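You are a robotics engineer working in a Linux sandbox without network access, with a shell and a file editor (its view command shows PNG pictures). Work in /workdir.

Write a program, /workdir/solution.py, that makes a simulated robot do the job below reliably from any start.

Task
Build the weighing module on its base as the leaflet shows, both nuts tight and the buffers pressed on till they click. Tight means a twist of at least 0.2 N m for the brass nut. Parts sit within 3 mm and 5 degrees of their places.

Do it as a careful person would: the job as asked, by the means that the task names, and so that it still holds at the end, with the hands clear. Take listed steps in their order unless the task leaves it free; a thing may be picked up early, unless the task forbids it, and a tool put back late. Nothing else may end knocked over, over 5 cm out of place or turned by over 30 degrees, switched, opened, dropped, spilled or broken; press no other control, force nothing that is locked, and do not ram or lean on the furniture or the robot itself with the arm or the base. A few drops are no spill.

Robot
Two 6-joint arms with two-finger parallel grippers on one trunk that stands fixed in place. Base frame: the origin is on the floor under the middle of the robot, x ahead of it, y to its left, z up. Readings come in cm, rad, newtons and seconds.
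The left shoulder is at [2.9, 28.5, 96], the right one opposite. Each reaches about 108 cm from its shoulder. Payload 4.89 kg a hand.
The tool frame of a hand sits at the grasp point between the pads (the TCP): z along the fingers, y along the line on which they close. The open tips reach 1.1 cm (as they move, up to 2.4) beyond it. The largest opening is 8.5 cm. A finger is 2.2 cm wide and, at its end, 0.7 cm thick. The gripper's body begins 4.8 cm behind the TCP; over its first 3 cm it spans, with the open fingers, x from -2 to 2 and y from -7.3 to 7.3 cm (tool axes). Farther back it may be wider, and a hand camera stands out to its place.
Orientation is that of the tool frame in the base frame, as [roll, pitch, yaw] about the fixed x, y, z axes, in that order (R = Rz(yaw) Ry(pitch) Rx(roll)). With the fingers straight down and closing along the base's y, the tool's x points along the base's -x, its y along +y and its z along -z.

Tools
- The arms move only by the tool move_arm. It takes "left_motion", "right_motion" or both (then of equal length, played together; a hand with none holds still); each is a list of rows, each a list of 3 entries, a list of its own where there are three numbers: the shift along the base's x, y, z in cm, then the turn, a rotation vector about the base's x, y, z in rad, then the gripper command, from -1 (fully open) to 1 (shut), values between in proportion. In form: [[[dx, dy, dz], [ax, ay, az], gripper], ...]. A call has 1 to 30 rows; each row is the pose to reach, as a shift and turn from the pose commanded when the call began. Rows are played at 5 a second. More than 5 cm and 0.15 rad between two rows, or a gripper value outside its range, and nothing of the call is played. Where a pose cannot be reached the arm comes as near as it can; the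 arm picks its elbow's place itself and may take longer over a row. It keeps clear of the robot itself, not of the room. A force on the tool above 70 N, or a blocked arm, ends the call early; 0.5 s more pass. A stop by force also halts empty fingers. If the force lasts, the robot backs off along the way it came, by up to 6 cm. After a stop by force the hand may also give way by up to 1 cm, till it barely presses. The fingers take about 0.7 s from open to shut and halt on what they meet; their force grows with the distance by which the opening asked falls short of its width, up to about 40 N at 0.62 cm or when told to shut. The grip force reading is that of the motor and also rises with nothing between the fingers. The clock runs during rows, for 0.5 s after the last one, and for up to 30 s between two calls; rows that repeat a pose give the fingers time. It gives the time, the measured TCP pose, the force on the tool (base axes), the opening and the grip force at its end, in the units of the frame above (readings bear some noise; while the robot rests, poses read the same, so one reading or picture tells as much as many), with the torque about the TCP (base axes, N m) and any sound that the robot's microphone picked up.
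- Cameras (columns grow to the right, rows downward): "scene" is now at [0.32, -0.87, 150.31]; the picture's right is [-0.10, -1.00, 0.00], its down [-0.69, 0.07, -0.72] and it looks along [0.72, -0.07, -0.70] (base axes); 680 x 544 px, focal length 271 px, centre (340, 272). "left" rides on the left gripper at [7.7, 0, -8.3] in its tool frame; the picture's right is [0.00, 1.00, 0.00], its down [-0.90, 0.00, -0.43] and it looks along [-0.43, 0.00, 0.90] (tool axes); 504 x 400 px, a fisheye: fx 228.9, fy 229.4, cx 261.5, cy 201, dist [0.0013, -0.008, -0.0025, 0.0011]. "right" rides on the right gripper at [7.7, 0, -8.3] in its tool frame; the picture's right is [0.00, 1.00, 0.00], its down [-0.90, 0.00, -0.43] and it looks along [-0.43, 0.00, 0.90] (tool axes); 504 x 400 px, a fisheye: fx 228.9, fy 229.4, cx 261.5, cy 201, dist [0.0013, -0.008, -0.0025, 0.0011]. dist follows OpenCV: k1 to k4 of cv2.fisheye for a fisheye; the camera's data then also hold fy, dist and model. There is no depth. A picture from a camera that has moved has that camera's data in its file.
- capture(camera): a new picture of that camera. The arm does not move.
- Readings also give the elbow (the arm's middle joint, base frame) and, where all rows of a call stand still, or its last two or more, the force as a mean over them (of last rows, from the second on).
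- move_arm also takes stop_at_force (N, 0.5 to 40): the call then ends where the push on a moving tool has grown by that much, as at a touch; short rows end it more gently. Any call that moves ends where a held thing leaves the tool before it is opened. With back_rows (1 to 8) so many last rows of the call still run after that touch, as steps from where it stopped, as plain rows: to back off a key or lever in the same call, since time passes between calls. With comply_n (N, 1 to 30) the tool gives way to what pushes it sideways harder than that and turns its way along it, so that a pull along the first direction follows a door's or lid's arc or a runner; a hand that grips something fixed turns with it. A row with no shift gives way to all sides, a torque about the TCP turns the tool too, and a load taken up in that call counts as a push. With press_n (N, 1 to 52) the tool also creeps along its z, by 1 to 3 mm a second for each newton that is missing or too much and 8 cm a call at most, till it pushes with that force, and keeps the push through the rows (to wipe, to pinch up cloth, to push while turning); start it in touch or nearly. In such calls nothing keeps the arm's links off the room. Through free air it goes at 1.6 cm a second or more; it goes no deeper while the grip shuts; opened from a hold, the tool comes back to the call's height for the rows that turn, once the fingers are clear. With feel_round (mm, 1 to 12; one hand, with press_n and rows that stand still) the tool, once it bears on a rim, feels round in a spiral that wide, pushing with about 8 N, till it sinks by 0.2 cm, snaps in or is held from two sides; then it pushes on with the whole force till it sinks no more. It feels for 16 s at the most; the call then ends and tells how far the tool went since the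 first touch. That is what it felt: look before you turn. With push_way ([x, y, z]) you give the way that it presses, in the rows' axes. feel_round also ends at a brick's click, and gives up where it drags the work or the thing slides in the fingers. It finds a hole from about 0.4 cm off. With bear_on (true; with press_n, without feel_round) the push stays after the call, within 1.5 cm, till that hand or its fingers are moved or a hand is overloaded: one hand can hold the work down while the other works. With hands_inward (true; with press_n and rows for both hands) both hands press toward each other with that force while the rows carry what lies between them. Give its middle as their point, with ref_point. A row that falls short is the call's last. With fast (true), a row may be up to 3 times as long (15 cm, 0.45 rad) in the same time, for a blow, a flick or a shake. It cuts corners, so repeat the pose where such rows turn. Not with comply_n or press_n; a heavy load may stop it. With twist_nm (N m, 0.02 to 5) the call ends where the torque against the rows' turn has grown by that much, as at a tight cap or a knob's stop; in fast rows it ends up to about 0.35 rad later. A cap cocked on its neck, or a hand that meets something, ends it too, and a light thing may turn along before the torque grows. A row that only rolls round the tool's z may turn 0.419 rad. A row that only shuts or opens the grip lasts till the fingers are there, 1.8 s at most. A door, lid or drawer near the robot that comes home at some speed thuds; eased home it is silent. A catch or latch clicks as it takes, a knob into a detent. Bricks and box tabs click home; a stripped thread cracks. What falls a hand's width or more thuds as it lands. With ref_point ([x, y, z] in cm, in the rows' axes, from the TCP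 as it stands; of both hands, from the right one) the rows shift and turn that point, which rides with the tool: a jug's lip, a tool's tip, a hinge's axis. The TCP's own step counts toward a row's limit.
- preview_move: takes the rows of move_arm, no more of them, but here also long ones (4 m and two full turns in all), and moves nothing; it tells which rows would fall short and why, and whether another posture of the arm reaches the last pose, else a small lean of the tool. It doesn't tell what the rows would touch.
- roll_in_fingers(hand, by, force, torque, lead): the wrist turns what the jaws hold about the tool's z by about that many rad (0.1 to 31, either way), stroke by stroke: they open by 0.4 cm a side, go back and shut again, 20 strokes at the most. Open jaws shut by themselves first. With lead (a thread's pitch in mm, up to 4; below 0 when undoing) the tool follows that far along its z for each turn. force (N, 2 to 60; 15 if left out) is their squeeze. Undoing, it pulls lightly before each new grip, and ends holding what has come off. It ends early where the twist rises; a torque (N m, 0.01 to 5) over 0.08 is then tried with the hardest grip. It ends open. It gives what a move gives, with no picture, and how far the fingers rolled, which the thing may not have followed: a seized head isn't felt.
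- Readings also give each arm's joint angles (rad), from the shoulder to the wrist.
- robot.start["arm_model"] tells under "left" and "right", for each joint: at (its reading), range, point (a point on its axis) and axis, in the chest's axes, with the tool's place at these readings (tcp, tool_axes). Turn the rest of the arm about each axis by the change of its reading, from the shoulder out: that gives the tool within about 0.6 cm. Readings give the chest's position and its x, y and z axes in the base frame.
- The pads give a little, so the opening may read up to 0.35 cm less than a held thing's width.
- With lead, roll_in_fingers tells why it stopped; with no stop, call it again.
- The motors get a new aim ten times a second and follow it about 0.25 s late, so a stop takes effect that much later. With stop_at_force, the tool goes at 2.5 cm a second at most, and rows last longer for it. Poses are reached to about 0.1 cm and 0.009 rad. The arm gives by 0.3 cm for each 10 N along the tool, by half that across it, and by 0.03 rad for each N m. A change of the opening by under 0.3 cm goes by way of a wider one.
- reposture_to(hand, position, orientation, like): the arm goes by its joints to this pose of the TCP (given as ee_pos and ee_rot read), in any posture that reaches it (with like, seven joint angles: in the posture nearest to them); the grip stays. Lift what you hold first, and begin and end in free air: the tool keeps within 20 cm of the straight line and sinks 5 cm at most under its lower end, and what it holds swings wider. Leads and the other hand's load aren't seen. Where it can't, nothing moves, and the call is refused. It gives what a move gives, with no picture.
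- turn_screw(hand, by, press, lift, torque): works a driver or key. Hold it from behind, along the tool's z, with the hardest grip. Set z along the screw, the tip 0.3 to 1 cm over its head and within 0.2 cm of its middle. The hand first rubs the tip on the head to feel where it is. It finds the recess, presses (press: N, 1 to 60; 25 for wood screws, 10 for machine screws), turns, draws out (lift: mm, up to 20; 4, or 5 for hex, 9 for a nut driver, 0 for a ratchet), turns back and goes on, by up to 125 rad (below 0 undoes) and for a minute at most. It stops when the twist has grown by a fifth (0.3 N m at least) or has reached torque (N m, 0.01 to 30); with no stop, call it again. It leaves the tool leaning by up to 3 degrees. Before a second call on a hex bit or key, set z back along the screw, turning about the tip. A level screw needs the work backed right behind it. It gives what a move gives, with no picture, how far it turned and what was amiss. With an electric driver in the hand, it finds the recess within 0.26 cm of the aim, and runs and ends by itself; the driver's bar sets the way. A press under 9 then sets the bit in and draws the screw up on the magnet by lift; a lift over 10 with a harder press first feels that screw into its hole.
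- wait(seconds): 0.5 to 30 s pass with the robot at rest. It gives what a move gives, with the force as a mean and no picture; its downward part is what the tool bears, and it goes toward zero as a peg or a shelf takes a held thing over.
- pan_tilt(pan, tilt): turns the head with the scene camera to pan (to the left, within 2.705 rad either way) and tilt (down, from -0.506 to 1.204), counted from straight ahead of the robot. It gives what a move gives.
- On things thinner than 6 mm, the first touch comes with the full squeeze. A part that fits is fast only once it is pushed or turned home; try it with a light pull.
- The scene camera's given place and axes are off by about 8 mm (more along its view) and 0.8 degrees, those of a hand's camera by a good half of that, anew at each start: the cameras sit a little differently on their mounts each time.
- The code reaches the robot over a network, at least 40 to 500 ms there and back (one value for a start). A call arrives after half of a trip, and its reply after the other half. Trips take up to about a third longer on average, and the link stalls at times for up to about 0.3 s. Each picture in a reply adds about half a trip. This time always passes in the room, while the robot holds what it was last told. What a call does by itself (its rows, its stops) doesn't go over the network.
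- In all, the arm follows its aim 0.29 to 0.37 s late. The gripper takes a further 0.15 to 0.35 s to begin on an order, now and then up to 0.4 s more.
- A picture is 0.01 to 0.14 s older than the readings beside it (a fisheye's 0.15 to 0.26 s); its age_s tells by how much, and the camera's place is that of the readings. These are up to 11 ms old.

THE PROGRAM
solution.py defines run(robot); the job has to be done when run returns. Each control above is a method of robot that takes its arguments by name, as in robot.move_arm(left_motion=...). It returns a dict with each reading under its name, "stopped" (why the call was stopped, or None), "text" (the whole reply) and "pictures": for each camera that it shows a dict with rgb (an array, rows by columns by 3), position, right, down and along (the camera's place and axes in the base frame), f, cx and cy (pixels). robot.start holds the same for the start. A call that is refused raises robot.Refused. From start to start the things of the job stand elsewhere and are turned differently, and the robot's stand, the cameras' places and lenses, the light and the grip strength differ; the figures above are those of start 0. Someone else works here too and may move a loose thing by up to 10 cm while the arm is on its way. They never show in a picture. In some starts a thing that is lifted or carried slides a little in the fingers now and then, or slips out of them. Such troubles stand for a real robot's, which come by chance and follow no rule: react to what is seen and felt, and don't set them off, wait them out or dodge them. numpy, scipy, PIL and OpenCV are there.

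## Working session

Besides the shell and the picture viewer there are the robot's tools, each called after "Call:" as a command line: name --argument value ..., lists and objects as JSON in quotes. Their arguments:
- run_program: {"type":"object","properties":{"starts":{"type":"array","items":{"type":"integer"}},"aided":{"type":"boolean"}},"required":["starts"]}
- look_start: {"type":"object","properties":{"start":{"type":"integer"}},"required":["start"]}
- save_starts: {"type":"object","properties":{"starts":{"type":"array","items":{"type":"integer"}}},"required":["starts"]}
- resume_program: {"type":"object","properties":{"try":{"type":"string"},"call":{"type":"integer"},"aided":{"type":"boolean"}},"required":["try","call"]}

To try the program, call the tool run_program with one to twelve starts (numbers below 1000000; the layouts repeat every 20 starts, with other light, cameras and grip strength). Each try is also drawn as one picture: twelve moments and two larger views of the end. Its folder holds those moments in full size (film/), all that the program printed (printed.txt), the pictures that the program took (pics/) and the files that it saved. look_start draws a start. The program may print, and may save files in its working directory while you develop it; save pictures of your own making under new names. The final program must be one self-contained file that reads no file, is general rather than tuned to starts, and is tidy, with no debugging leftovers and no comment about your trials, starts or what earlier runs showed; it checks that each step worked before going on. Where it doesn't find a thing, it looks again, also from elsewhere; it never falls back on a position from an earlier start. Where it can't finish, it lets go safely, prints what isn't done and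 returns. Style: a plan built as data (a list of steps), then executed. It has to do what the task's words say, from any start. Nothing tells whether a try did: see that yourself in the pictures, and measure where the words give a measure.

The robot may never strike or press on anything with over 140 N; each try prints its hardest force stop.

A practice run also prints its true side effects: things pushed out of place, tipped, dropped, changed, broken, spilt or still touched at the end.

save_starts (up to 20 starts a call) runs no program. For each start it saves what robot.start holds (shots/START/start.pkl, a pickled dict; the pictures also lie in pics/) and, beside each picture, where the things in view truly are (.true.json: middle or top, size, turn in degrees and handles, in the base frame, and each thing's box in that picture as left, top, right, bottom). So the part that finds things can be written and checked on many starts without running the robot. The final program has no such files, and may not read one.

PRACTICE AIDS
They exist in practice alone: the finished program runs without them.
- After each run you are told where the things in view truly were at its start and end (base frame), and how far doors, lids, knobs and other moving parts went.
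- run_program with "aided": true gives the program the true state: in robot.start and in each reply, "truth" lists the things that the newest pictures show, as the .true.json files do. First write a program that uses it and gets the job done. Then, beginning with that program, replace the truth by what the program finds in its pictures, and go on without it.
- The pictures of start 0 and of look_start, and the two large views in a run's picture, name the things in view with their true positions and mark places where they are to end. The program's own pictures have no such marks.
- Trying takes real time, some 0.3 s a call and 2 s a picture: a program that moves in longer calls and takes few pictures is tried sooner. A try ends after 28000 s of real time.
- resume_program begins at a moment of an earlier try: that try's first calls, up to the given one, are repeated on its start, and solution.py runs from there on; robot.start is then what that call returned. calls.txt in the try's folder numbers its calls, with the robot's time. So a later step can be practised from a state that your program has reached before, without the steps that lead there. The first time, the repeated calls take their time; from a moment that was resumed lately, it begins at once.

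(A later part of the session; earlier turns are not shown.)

Call:
run_program --starts '[73,92,64,65,66,67,55,56,58,59,74,70]'

```text
start 73: the program ran to its end; ended at 1023 s after 333 calls; force stops 0; side effects: none; picture: runs/027_start73/film.png
truly, at the start (base frame, cm): spacer block middle [69.7, -10.0, 74.5], turned 156.0 degrees; load cell middle [76.6, 7.7, 76.5], turned -81.0 degrees; spacer block middle [73.8, -18.0, 74.5], turned -41.0 degrees; pan carrier middle [95.3, -0.4, 74.9], turned 118.0 degrees; weighing pan middle [82.4, -57.4, 75.0], turned 50.0 degrees; brass nut middle [75.2, -30.1, 74.8], turned 2.0 degrees; brass nut middle [88.4, -42.4, 74.8], turned -117.0 degrees; pan buffer middle [82.9, -38.0, 75.5], turned -94.0 degrees; pan buffer middle [79.7, -26.6, 75.5], turned 98.0 degrees; pan buffer middle [77.5, -45.4, 75.5], turned -115.0 degrees; white plug middle [75.1, -75.0, 74.7], turned -90.0 degrees; yellow plug middle [71.2, -80.0, 74.7], turned -90.0 degrees
truly, at the end (base frame, cm): spacer block middle [90.2, -15.0, 75.9], turned -90.0 degrees; load cell middle [90.2, -19.0, 78.9], turned -90.0 degrees; spacer block middle [90.2, -23.2, 79.1], turned 90.0 degrees; pan carrier middle [90.2, -24.2, 80.5], turned -90.0 degrees; weighing pan middle [90.3, -24.2, 83.7], turned 89.0 degrees; brass nut middle [90.2, -13.8, 79.4], turned 121.0 degrees; brass nut middle [90.1, -24.2, 81.4], turned -4.0 degrees; pan buffer middle [94.7, -29.2, 82.1], turned -23.0 degrees; pan buffer middle [85.7, -29.1, 82.1], turned 99.0 degrees; white plug middle [75.1, -75.0, 74.7], turned -90.0 degrees
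The module is built.
calls 333 pictures 89 cpu 43 real 1393

start 92: the program ran to its end; ended at 1117 s after 399 calls; force stops 0; side effects: none; picture: runs/027_start92/film.png
truly, at the start (base frame, cm): spacer block middle [75.9, -9.8, 74.5], turned 97.0 degrees; load cell middle [74.3, 18.1, 76.5], turned 142.0 degrees; spacer block middle [84.4, 11.5, 74.5], turned 2.0 degrees; pan carrier middle [98.1, 17.9, 74.9], turned 134.0 degrees; weighing pan middle [82.6, -45.4, 75.0], turned -44.0 degrees; brass nut middle [73.4, -29.4, 74.8], turned -118.0 degrees; brass nut middle [75.0, -20.8, 74.8], turned 103.0 degrees; pan buffer middle [89.7, -24.8, 75.5], turned -120.0 degrees; pan buffer middle [80.6, -18.1, 75.5], turned -31.0 degrees; pan buffer middle [80.2, -30.5, 75.5], turned -137.0 degrees; pan buffer middle [104.8, -26.0, 75.5], turned 56.0 degrees
truly, at the end (base frame, cm): spacer block middle [90.0, -13.2, 79.1], turned 90.0 degrees; load cell middle [90.1, -9.0, 78.9], turned -90.0 degrees; spacer block middle [90.2, -4.9, 75.9], turned 90.0 degrees; pan carrier middle [90.1, -14.2, 80.5], turned -90.0 degrees; weighing pan middle [90.0, -14.2, 83.7], turned -90.0 degrees; brass nut middle [90.2, -3.8, 79.4], turned -123.0 degrees; pan buffer middle [94.5, -9.2, 82.1], turned -174.0 degrees; pan buffer middle [85.6, -19.2, 82.1], turned -30.0 degrees; pan buffer middle [85.5, -9.2, 82.1], turned 91.0 degrees; white plug middle [75.1, -65.0, 74.7], turned -90.0 degrees; yellow plug middle [71.2, -70.0, 74.7], turned -90.0 degrees; red plug middle [79.0, -70.0, 74.7], turned -90.0 degrees
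The module is built.
calls 399 pictures 102 cpu 51 real 1460

start 64: the program ran to its end; ended at 1022 s after 334 calls; force stops 0; side effects: none; picture: runs/027_start64/film.png
truly, at the start (base frame, cm): spacer block middle [67.3, -0.6, 74.5], turned 124.0 degrees; load cell middle [76.0, 8.7, 76.5], turned 114.0 degrees; spacer block middle [92.7, 5.4, 74.5], turned 176.0 degrees; pan carrier middle [94.2, 18.6, 74.9], turned -162.0 degrees; weighing pan middle [91.0, -33.3, 75.0], turned -72.0 degrees; brass nut middle [92.6, -53.8, 74.8], turned 173.0 degrees; brass nut middle [72.2, -46.3, 74.8], turned 139.0 degrees; pan buffer middle [74.4, -23.8, 75.5], turned -19.0 degrees; pan buffer middle [76.0, -33.5, 75.5], turned -82.0 degrees; pan buffer middle [69.8, -10.8, 75.5], turned 90.0 degrees; pan buffer middle [73.3, -5.2, 75.5], turned 174.0 degrees; white plug middle [70.1, -65.0, 74.7], turned -90.0 degrees; green plug middle [77.9, -65.0, 74.7], turned -90.0 degrees; yellow plug middle [66.2, -70.0, 74.7], turned -90.0 degrees; red plug middle [74.0, -70.0, 74.7], turned -90.0 degrees; blue plug middle [81.8, -70.0, 74.7], turned -90.0 degrees
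truly, at the end (base frame, cm): spacer block middle [85.2, -5.0, 75.9], turned -90.0 degrees; load cell middle [85.1, -9.0, 78.9], turned -91.0 degrees; spacer block middle [85.0, -13.2, 79.1], turned -90.0 degrees; pan carrier middle [85.0, -14.2, 80.5], turned -90.0 degrees; weighing pan middle [85.0, -14.3, 83.7], turned 90.0 degrees; brass nut middle [85.2, -3.8, 79.4], turned -88.0 degrees; pan buffer middle [89.6, -9.3, 82.1], turned -1.0 degrees; pan buffer middle [80.6, -9.2, 82.1], turned -64.0 degrees; pan buffer middle [80.5, -19.2, 82.1], turned 72.0 degrees; pan buffer middle [89.5, -19.3, 82.1], turned 157.0 degrees; white plug middle [70.1, -65.0, 74.7], turned -90.0 degrees; yellow plug middle [66.2, -70.0, 74.7], turned -90.0 degrees; green plug middle [77.9, -65.0, 74.7], turned -90.0 degrees; red plug middle [74.0, -70.0, 74.7], turned -90.0 degrees
The module is built.
calls 334 pictures 89 cpu 39 real 1339

start 65: the program ran to its end; ended at 1084 s after 365 calls; force stops 0; side effects: none; picture: runs/027_start65/film.png
truly, at the start (base frame, cm): spacer block middle [97.5, -7.3, 74.5], turned 129.0 degrees; load cell middle [69.4, 2.0, 76.5], turned 132.0 degrees; spacer block middle [74.5, 13.1, 74.5], turned 64.0 degrees; pan carrier middle [91.2, 11.9, 74.9], turned 27.0 degrees; weighing pan middle [92.9, -36.1, 75.0], turned -22.0 degrees; brass nut middle [71.0, -22.0, 74.8], turned -12.0 degrees; brass nut middle [77.3, -44.7, 74.8], turned 29.0 degrees; pan buffer middle [95.2, -23.5, 75.5], turned 141.0 degrees; pan buffer middle [76.9, -34.8, 75.5], turned -24.0 degrees; pan buffer middle [72.3, -37.8, 75.5], turned -132.0 degrees; pan buffer middle [64.3, -37.2, 75.5], turned -148.0 degrees; white plug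 middle [70.1, -65.1, 74.7], turned -90.0 degrees; module base middle [85.2, -11.0, 76.7], turned -90.0 degrees
truly, at the end (base frame, cm): spacer block middle [85.0, -13.1, 79.1], turned 90.0 degrees; load cell middle [85.1, -9.1, 78.9], turned -90.0 degrees; spacer block middle [85.2, -5.0, 75.9], turned 90.0 degrees; pan carrier middle [85.1, -14.3, 80.5], turned 90.0 degrees; weighing pan middle [85.1, -14.4, 83.7], turned 90.0 degrees; brass nut middle [85.1, -14.3, 81.4], turned 100.0 degrees; brass nut middle [85.2, -3.8, 79.4], turned 162.0 degrees; pan buffer middle [80.6, -9.3, 82.1], turned 163.0 degrees; pan buffer middle [80.6, -19.3, 82.1], turned -23.0 degrees; white plug middle [70.1, -65.1, 74.7], turned -90.0 degrees; yellow plug middle [66.2, -70.1, 74.7], turned -90.0 degrees; green plug middle [77.9, -65.1, 74.7], turned -90.0 degrees; red plug middle [74.0, -70.1, 74.7], turned -90.0 degrees
!! Trouble in travel at call 157: the hand was stopped on its way: stopped in row 7 (left hand): the held thing left the tool; the commanded pose is now the measured one
carrier: the hand was stopped on its way: stopped in row 7 (left hand): the held thing left the tool; the commanded pose is now the measured one
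The module is built.
calls 365 pictures 104 cpu 84 real 1475

start 66: the program ran to its end; ended at 1097 s after 355 calls; force stops 0; side effects: none; picture: runs/027_start66/film.png
truly, at the start (base frame, cm): spacer block middle [71.6, 15.2, 74.5], turned -84.0 degrees; load cell middle [73.8, -16.0, 76.5], turned 100.0 degrees; spacer block middle [71.8, 0.0, 74.5], turned -9.0 degrees; pan carrier middle [88.7, 4.4, 74.9], turned 124.0 degrees; weighing pan middle [96.3, -48.6, 75.0], turned -146.0 degrees; brass nut middle [78.0, -49.6, 74.8], turned -52.0 degrees; brass nut middle [74.4, -27.9, 74.8], turned 136.0 degrees; pan buffer middle [96.6, -16.2, 75.5], turned 56.0 degrees; pan buffer middle [69.3, -27.5, 75.5], turned 76.0 degrees; pan buffer middle [77.6, -41.2, 75.5], turned 84.0 degrees; pan buffer middle [65.9, -39.7, 75.5], turned -61.0 degrees; module base middle [85.2, -16.0, 76.7], turned -90.0 degrees; white plug middle [70.1, -70.0, 74.7], turned -90.0 degrees
truly, at the end (base frame, cm): spacer block middle [85.2, -18.1, 79.1], turned -89.0 degrees; load cell middle [85.2, -14.0, 78.9], turned -90.0 degrees; spacer block middle [85.2, -10.0, 75.9], turned 90.0 degrees; pan carrier middle [85.2, -19.2, 80.5], turned -90.0 degrees; weighing pan middle [85.3, -19.3, 83.7], turned -89.0 degrees; brass nut middle [85.2, -8.8, 79.4], turned 76.0 degrees; pan buffer middle [80.7, -14.3, 82.1], turned 56.0 degrees; white plug middle [70.1, -70.0, 74.7], turned -90.0 degrees; yellow plug middle [66.2, -75.0, 74.7], turned -90.0 degrees; green plug middle [77.9, -70.0, 74.7], turned -90.0 degrees; red plug middle [74.0, -75.0, 74.7], turned -90.0 degrees
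!! Trouble in travel at call 71: the hand was stopped on its way: stopped in row 10 (right hand): the held thing left the tool; the commanded pose is now the measured one
load cell: the hand was stopped on its way: stopped in row 10 (right hand): the held thing left the tool; the commanded pose is now the measured one
The module is built.
calls 355 pictures 97 cpu 63 real 1388

start 67: the program ran to its end; ended at 1005 s after 354 calls; force stops 0; side effects: none; picture: runs/027_start67/film.png
truly, at the start (base frame, cm): spacer block middle [70.0, -30.5, 74.5], turned 149.0 degrees; load cell middle [74.5, 6.7, 76.5], turned 94.0 degrees; spacer block middle [68.7, -12.4, 74.5], turned 1.0 degrees; pan carrier middle [91.2, 9.5, 74.9], turned -82.0 degrees; weighing pan middle [86.8, -41.1, 75.0], turned 95.0 degrees; brass nut middle [96.1, -8.0, 74.8], turned 147.0 degrees; brass nut middle [66.7, -41.1, 74.8], turned 168.0 degrees; pan buffer middle [68.0, -25.2, 75.5], turned -111.0 degrees; pan buffer middle [69.2, -17.3, 75.5], turned -173.0 degrees; pan buffer middle [90.2, -24.4, 75.5], turned 154.0 degrees; pan buffer middle [77.2, -43.3, 75.5], turned -11.0 degrees; module base middle [85.2, -11.0, 76.7], turned -90.0 degrees
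truly, at the end (base frame, cm): spacer block middle [85.2, -4.8, 75.9], turned -90.0 degrees; load cell middle [85.2, -8.9, 78.9], turned -91.0 degrees; spacer block middle [85.2, -13.1, 79.1], turned -91.0 degrees; pan carrier middle [85.2, -14.2, 80.5], turned 89.0 degrees; weighing pan middle [85.2, -14.3, 83.7], turned -91.0 degrees; brass nut middle [85.2, -3.8, 79.4], turned -57.0 degrees; pan buffer middle [80.6, -19.1, 82.1], turned 167.0 degrees; pan buffer middle [80.7, -9.1, 82.1], turned -97.0 degrees; white plug middle [70.1, -65.0, 74.7], turned -90.0 degrees; yellow plug middle [66.2, -70.0, 74.7], turned -90.0 degrees; green plug middle [77.9, -65.0, 74.7], turned -90.0 degrees; red plug middle [74.0, -70.0, 74.7], turned -90.0 degrees
The module is built.
calls 354 pictures 96 cpu 44 real 1311

start 55: the program ran to its end; ended at 1067 s after 355 calls; force stops 0; side effects: none; picture: runs/027_start55/film.png
truly, at the start (base frame, cm): spacer block middle [98.8, -3.9, 74.5], turned 52.0 degrees; load cell middle [73.9, 7.5, 76.5], turned -143.0 degrees; spacer block middle [68.9, 18.8, 74.5], turned -34.0 degrees; pan carrier middle [93.3, 16.1, 74.9], turned 147.0 degrees; weighing pan middle [92.7, -33.0, 75.0], turned -108.0 degrees; brass nut middle [79.1, -46.9, 74.8], turned -134.0 degrees; brass nut middle [70.0, -35.7, 74.8], turned -106.0 degrees; pan buffer middle [79.0, -30.3, 75.5], turned -41.0 degrees; pan buffer middle [64.7, -19.5, 75.5], turned -172.0 degrees; pan buffer middle [91.7, -46.7, 75.5], turned -149.0 degrees; pan buffer middle [67.3, -30.0, 75.5], turned -24.0 degrees; white plug middle [70.1, -65.0, 74.7], turned -90.0 degrees; yellow plug middle [66.2, -70.0, 74.7], turned -90.0 degrees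; green plug middle [77.9, -65.0, 74.7], turned -90.0 degrees
truly, at the end (base frame, cm): spacer block middle [85.3, -13.2, 79.1], turned 90.0 degrees; load cell middle [85.2, -9.0, 78.9], turned -90.0 degrees; spacer block middle [85.2, -4.9, 75.9], turned 90.0 degrees; pan carrier middle [85.2, -14.3, 80.5], turned -90.0 degrees; weighing pan middle [85.3, -14.3, 83.7], turned -90.0 degrees; brass nut middle [85.2, -3.8, 79.4], turned 0.0 degrees; pan buffer middle [80.7, -9.3, 82.1], turned -23.0 degrees; white plug middle [70.1, -65.0, 74.7], turned -90.0 degrees; yellow plug middle [66.2, -70.0, 74.7], turned -90.0 degrees; green plug middle [77.9, -65.0, 74.7], turned -90.0 degrees; red plug middle [74.0, -70.0, 74.7], turned -90.0 degrees
The module is built.
calls 355 pictures 100 cpu 81 real 1405

start 56: the program ran to its end; ended at 1001 s after 329 calls; force stops 0; side effects: none; picture: runs/027_start56/film.png
truly, at the start (base frame, cm): spacer block middle [69.6, -2.6, 74.5], turned 102.0 degrees; load cell middle [73.4, 15.3, 76.5], turned -172.0 degrees; spacer block middle [96.0, 1.4, 74.5], turned 36.0 degrees; pan carrier middle [90.6, 14.6, 74.9], turned 172.0 degrees; weighing pan middle [97.6, -44.2, 75.0], turned -163.0 degrees; brass nut middle [71.6, -30.8, 74.8], turned -62.0 degrees; brass nut middle [74.6, -20.4, 74.8], turned -49.0 degrees; pan buffer middle [86.5, -31.3, 75.5], turned -45.0 degrees; pan buffer middle [77.8, -36.9, 75.5], turned 116.0 degrees; pan buffer middle [68.9, -19.6, 75.5], turned -52.0 degrees; pan buffer middle [83.4, -25.8, 75.5], turned -159.0 degrees; white plug middle [70.1, -65.0, 74.7], turned -90.0 degrees; green plug middle [77.9, -65.0, 74.7], turned -90.0 degrees; yellow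 plug middle [66.2, -70.0, 74.7], turned -90.0 degrees; red plug middle [74.0, -70.0, 74.7], turned -90.0 degrees; blue plug middle [81.8, -70.0, 74.7], turned -90.0 degrees
truly, at the end (base frame, cm): spacer block middle [85.1, -5.0, 75.9], turned 90.0 degrees; load cell middle [85.2, -8.9, 78.9], turned -90.0 degrees; spacer block middle [85.2, -13.1, 79.1], turned -90.0 degrees; pan carrier middle [85.2, -14.1, 80.5], turned -90.0 degrees; weighing pan middle [85.3, -14.2, 83.7], turned -90.0 degrees; brass nut middle [85.2, -3.8, 79.4], turned 67.0 degrees; pan buffer middle [89.7, -19.1, 82.1], turned -45.0 degrees; pan buffer middle [80.7, -9.1, 82.1], turned 133.0 degrees; pan buffer middle [80.7, -19.1, 82.1], turned -52.0 degrees; pan buffer middle [89.7, -9.1, 82.1], turned -105.0 degrees; white plug middle [70.1, -65.0, 74.7], turned -90.0 degrees; yellow plug middle [66.2, -70.0, 74.7], turned -90.0 degrees; green plug middle [77.9, -65.0, 74.7], turned -90.0 degrees; red plug middle [74.0, -70.0, 74.7], turned -90.0 degrees
The module is built.
calls 329 pictures 89 cpu 39 real 1314

start 58: the program ran to its end; ended at 3216 s after 851 calls; force stops 0; side effects: none; picture: runs/027_start58/film.png
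truly, at the start (base frame, cm): spacer block middle [95.7, 0.1, 74.5], turned 163.0 degrees; load cell middle [79.4, 8.2, 76.5], turned -131.0 degrees; spacer block middle [80.7, 21.9, 74.5], turned -54.0 degrees; pan carrier middle [94.1, 17.3, 74.9], turned 80.0 degrees; weighing pan middle [92.3, -44.9, 75.0], turned 120.0 degrees; brass nut middle [76.8, -34.6, 74.8], turned 103.0 degrees; brass nut middle [84.0, -27.1, 74.8], turned 35.0 degrees; pan buffer middle [65.3, -24.8, 75.5], turned 13.0 degrees; pan buffer middle [69.2, -0.9, 75.5], turned -156.0 degrees; pan buffer middle [70.7, -37.4, 75.5], turned -49.0 degrees; pan buffer middle [75.7, -39.0, 75.5], turned -134.0 degrees; white plug middle [70.1, -65.0, 74.7], turned -90.0 degrees
truly, at the end (base frame, cm): spacer block middle [87.3, 0.1, 79.1], turned -52.0 degrees; load cell middle [84.7, 3.3, 78.9], turned -52.0 degrees; spacer block middle [82.2, 6.5, 75.9], turned -52.0 degrees; pan carrier middle [87.9, -0.8, 80.5], turned 128.0 degrees; weighing pan middle [90.4, -11.1, 79.2], turned -55.0 degrees; brass nut middle [87.9, -0.8, 81.4], turned -137.0 degrees; brass nut middle [81.6, 7.4, 79.4], turned -171.0 degrees; pan buffer middle [88.4, 5.9, 82.1], turned 69.0 degrees; pan buffer middle [81.2, 0.4, 82.1], turned -119.0 degrees; pan buffer middle [87.3, -7.5, 82.1], turned -11.0 degrees; pan buffer middle [94.5, -2.0, 82.1], turned -97.0 degrees; module base middle [85.9, 1.7, 76.7], turned -52.0 degrees; leaflet middle [113.1, -11.0, 87.3], turned -90.0 degrees
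!! Trouble in slip at call 86: the load cell did not go onto its pins
load cell: the load cell did not go onto its pins
!! Trouble in travel at call 103: the hand was stopped on its way: stopped in row 9 (right hand): the held thing left the tool; the commanded pose is now the measured one
load cell: the hand was stopped on its way: stopped in row 9 (right hand): the held thing left the tool; the commanded pose is now the measured one
!! Trouble in slip at call 154: the load cell did not go onto its pins
load cell: the load cell did not go onto its pins
!! Trouble in slip at call 181: the load cell did not go onto its pins
load cell: the load cell did not go onto its pins
!! Trouble in travel at call 443: the hand was stopped on its way: stopped in row 28 (right hand): the held thing left the tool; the commanded pose is now the measured one
pan: the hand was stopped on its way: stopped in row 28 (right hand): the held thing left the tool; the commanded pose is now the measured one
!! Trouble in track_base at call 455: the base is not where it was
pan: the base is not where it was
Traceback (most recent call last):
  File "solution.py", line 2204, in g
    try: r = f(s, *a, **k)
             ~^^^^^^^^^^^^
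  File "solution.py", line 1556, in look
    picture = self.robot.capture(camera=arm.name)["pictures"][arm.name]
              ~~~~~~~~~~~~~~~~~~^^^^^^^^^^^^^^^^^
  File "solution.py", line 2172, in g
    if s.n > 850: raise RuntimeError('call budget')
                  ^^^^^^^^^^^^^^^^^^^^^^^^^^^^^^^^^
RuntimeError: call budget

During handling of the above exception, another exception occurred:

Traceback (most recent call last):
  File "solution.py", line 894, in move
    arrived = self.play(poses + poses[-1:] * 2, **options)
  File "solution.py", line 879, in play
    self.reply = self.robot.move_arm(**{f"{self.name}_motion": rows}, **options)
                 ~~~~~~~~~~~~~~~~~~~^^^^^^^^^^^^^^^^^^^^^^^^^^^^^^^^^^^^^^^^^^^^
  File "solution.py", line 2172, in g
    if s.n > 850: raise RuntimeError('call budget')
                  ^^^^^^^^^^^^^^^^^^^^^^^^^^^^^^^^^
RuntimeError: call budget

calls 851 pictures 295 cpu 1079 real 4533

start 59: the program ran to its end; ended at 1389 s after 524 calls; force stops 0; side effects: none; picture: runs/027_start59/film.png
truly, at the start (base frame, cm): spacer block middle [68.3, 2.8, 74.5], turned -104.0 degrees; load cell middle [72.8, 16.9, 76.5], turned -72.0 degrees; spacer block middle [70.1, -14.0, 74.5], turned 49.0 degrees; pan carrier middle [91.2, 12.2, 74.9], turned -6.0 degrees; weighing pan middle [92.9, -39.4, 75.0], turned -64.0 degrees; brass nut middle [97.0, -7.2, 74.8], turned 130.0 degrees; brass nut middle [76.6, -28.4, 74.8], turned -141.0 degrees; pan buffer middle [81.4, -29.0, 75.5], turned 14.0 degrees; pan buffer middle [65.0, -12.3, 75.5], turned -1.0 degrees; pan buffer middle [78.6, -42.1, 75.5], turned 106.0 degrees; pan buffer middle [72.4, -41.8, 75.5], turned 66.0 degrees; white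 plug middle [70.1, -65.0, 74.7], turned -90.0 degrees
truly, at the end (base frame, cm): spacer block middle [85.2, -4.8, 75.9], turned -91.0 degrees; load cell middle [85.0, -9.0, 78.9], turned -92.0 degrees; spacer block middle [84.8, -13.1, 79.1], turned 90.0 degrees; pan carrier middle [84.9, -14.2, 80.5], turned 90.0 degrees; weighing pan middle [84.8, -14.2, 83.7], turned 90.0 degrees; brass nut middle [85.2, -3.8, 79.4], turned -26.0 degrees; pan buffer middle [80.4, -9.2, 82.1], turned 32.0 degrees; pan buffer middle [89.3, -19.2, 82.1], turned -19.0 degrees; pan buffer middle [80.3, -19.2, 82.1], turned 82.0 degrees; white plug middle [70.1, -65.0, 74.7], turned -90.0 degrees; yellow plug middle [66.2, -70.0, 74.7], turned -90.0 degrees; green plug middle [77.9, -65.0, 74.7], turned -90.0 degrees; red plug middle [74.0, -70.0, 74.7], turned -90.0 degrees
!! Trouble in inspect at call 138: the spacer block does not sit right
upper spacer: the spacer block does not sit right
!! Trouble in inspect at call 177: the spacer block does not sit right
upper spacer: the spacer block does not sit right
!! Trouble in inspect at call 216: the spacer block does not sit right
upper spacer: the spacer block does not sit right
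!! Trouble in inspect at call 255: the spacer block does not sit right
upper spacer: the spacer block does not sit right
!! Trouble in inspect at call 294: the spacer block does not sit right
upper spacer: the spacer block does not sit right
The module is built.
calls 524 pictures 139 cpu 52 real 1807

start 74: the program ran to its end; ended at 986 s after 299 calls; force stops 0; side effects: none; picture: runs/027_start74/film.png
truly, at the start (base frame, cm): spacer block middle [75.3, 8.0, 74.5], turned 88.0 degrees; load cell middle [70.2, -7.1, 76.5], turned -106.0 degrees; spacer block middle [69.4, 13.8, 74.5], turned -127.0 degrees; pan carrier middle [87.2, 10.5, 74.9], turned 168.0 degrees; weighing pan middle [96.7, -39.6, 75.0], turned 124.0 degrees; brass nut middle [66.3, -21.5, 74.8], turned 56.0 degrees; brass nut middle [77.1, -36.8, 74.8], turned 55.0 degrees; pan buffer middle [75.3, 3.1, 75.5], turned -84.0 degrees; pan buffer middle [78.1, -30.4, 75.5], turned 122.0 degrees; pan buffer middle [72.2, -54.4, 75.5], turned 95.0 degrees; white plug middle [70.1, -65.1, 74.7], turned -90.0 degrees; yellow plug middle [66.2, -70.1, 74.7], turned -90.0 degrees; red plug middle [74.0, -70.1, 74.7], turned -90.0 degrees; green plug middle [77.9, -65.1, 74.7], turned -90.0 degrees; blue plug middle [81.8, -70.1, 74.7], turned -90.0 degrees; module base middle [85.2, -11.0, 76.7], turned -90.0 degrees
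truly, at the end (base frame, cm): spacer block middle [85.0, -5.0, 75.9], turned 90.0 degrees; load cell middle [85.1, -9.1, 78.9], turned -90.0 degrees; spacer block middle [85.1, -13.2, 79.1], turned -90.0 degrees; pan carrier middle [85.1, -14.3, 80.5], turned -90.0 degrees; weighing pan middle [85.1, -14.2, 83.7], turned -90.0 degrees; brass nut middle [85.1, -14.3, 81.4], turned 174.0 degrees; brass nut middle [85.0, -3.9, 79.4], turned 162.0 degrees; pan buffer middle [80.6, -19.3, 82.1], turned -102.0 degrees; pan buffer middle [89.6, -19.3, 82.1], turned 121.0 degrees; pan buffer middle [80.6, -9.3, 82.1], turned 49.0 degrees; white plug middle [70.1, -65.1, 74.7], turned -90.0 degrees; yellow plug middle [66.2, -70.1, 74.7], turned -90.0 degrees; green plug middle [77.9, -65.1, 74.7], turned -90.0 degrees; red plug middle [74.0, -70.1, 74.7], turned -90.0 degrees
The module is built.
calls 299 pictures 83 cpu 38 real 1247

start 70: the program ran to its end; ended at 999 s after 340 calls; force stops 0; side effects: none; picture: runs/027_start70/film.png
truly, at the start (base frame, cm): spacer block middle [96.1, -0.1, 74.5], turned 179.0 degrees; load cell middle [72.2, 2.1, 76.5], turned -101.0 degrees; spacer block middle [85.7, 23.7, 74.5], turned -154.0 degrees; pan carrier middle [91.0, 12.0, 74.9], turned 34.0 degrees; weighing pan middle [85.9, -40.9, 75.0], turned -69.0 degrees; brass nut middle [81.1, -27.8, 74.8], turned -157.0 degrees; brass nut middle [97.5, -34.0, 74.8], turned 153.0 degrees; pan buffer middle [66.1, -22.1, 75.5], turned -51.0 degrees; pan buffer middle [66.4, -6.1, 75.5], turned 50.0 degrees; pan buffer middle [76.3, -26.0, 75.5], turned -144.0 degrees; pan buffer middle [75.2, -18.2, 75.5], turned -121.0 degrees
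truly, at the end (base frame, cm): spacer block middle [85.1, -13.2, 79.1], turned -90.0 degrees; load cell middle [85.2, -9.1, 78.9], turned -90.0 degrees; spacer block middle [85.2, -4.9, 75.9], turned -90.0 degrees; pan carrier middle [85.2, -14.3, 80.5], turned 90.0 degrees; weighing pan middle [85.2, -14.2, 83.7], turned 90.0 degrees; brass nut middle [85.2, -3.8, 79.4], turned -45.0 degrees; brass nut middle [85.2, -14.3, 81.4], turned -91.0 degrees; pan buffer middle [80.7, -9.2, 82.1], turned -34.0 degrees; pan buffer middle [89.7, -9.3, 82.1], turned 50.0 degrees; pan buffer middle [89.6, -19.3, 82.1], turned -145.0 degrees; pan buffer middle [80.6, -19.2, 82.1], turned -121.0 degrees; white plug middle [70.1, -65.1, 74.7], turned -90.0 degrees; yellow plug middle [66.2, -70.1, 74.7], turned -90.0 degrees; red plug middle [74.0, -70.1, 74.7], turned -90.0 degrees
The module is built.
calls 340 pictures 90 cpu 42 real 1275
```

```bash
cd /workdir; ls; ls dev; wc -l dev/p*.py; cat dev/log.sh dev/lg.sh
```

```text
dev
pics
runs
shots
solution.py
start0
tools_list.py
v
bak17
bak19
bak20
bak21
bak25_under
build.py
c1.py
c2.py
c3.py
c4.py
c5.py
c6.py
c7.py
calib0.py
cam.py
col.py
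devtail.py
dims.py
e1.py
e2.py
e3.py
e4.py
e5.py
e6.py
e7.py
e8.py
e9.py
edit.py
layouts.py
lg.sh
lib.py
log.sh
motion0.py
p1_geom.py
p2_parts.py
p3_vision.py
p4_arm.py
p5_bench.py
p5_locate.py
p6_plan.py
p7_job.py
p8_run.py
show.py
sum26.sh
t1.py
t10.py
t11.py
t12.py
t13.py
t14.py
t15.py
t16.py
t17.py
t18.py
t19.py
t2.py
t20.py
t21.py
t22.py
t23.py
t24.py
t25.py
t26.py
t27.py
t28.py
t29.py
t3.py
t30.py
t31.py
t32.py
t33.py
t34.py
t35.py
t36.py
t37.py
t4.py
t40.py
t41.py
t42.py
t43.py
t44.py
t45.py
t46.py
t47.py
t48.py
t49.py
t5.py
t50.py
t51.py
t6.py
t7.py
t8.py
t9.py
zoom.py
   216 dev/p1_geom.py
   185 dev/p2_parts.py
   371 dev/p3_vision.py
   144 dev/p4_arm.py
   143 dev/p5_bench.py
   121 dev/p5_locate.py
   334 dev/p6_plan.py
   626 dev/p7_job.py
     9 dev/p8_run.py
  2149 total
#!/bin/bash
# log.sh run_start [pattern] [width]
r=${1%%_*}; s=${1##*_}
cat /workdir/runs/$(printf %03d $r)_start$s/log.txt | grep -v '^     TEXT *$' | grep -v 'TEXT stopped in row [0-9]* (right hand): the force on the tool changed' | sed -E "s/move_arm //; s/; the commanded pose.*//; s/'stop_at_force'/saf/; s/the force on the tool changed by as much as was asked/FORCE/g; s/ \((right|left) hand\)//g; s/stopped in row/row/g; s/, 'push_way': \[0, 0, -1\]//; s/it sank and bears again, or is held from two sides/SANK/g" | grep -E "${2:-.}" | cut -c1-${3:-300}
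#!/bin/bash
# lg.sh run_start from to [pattern]: compact log between two call numbers
./log.sh $1 . 600 | awk -v a=$2 -v b=$3 'match($0,/^  \[[0-9]+\]/){n=substr($0,4,RLENGTH-4)+0} n>=a && n<=b' | grep -v -E '^     TEXT (row|the right|fingers)|^  truth $|^[a-z ]+[0-9]?: the |look (right|left) for' | grep -E "${4:-.}" | sed -E 's/ g=[0-9.]+//; s/t=([0-9]+)\.[0-9] ([rl]) n=[0-9]+ +/t\1 \2 /; s/.press_n.: ([0-9]+), .feel_round.: /FEEL\1 /; s/the right tool went since the first touch/went/; s/, /,/g; s/ r=\[/ r[/; s/ p=\[/ [/' | cut -c1-${5:-200}
```

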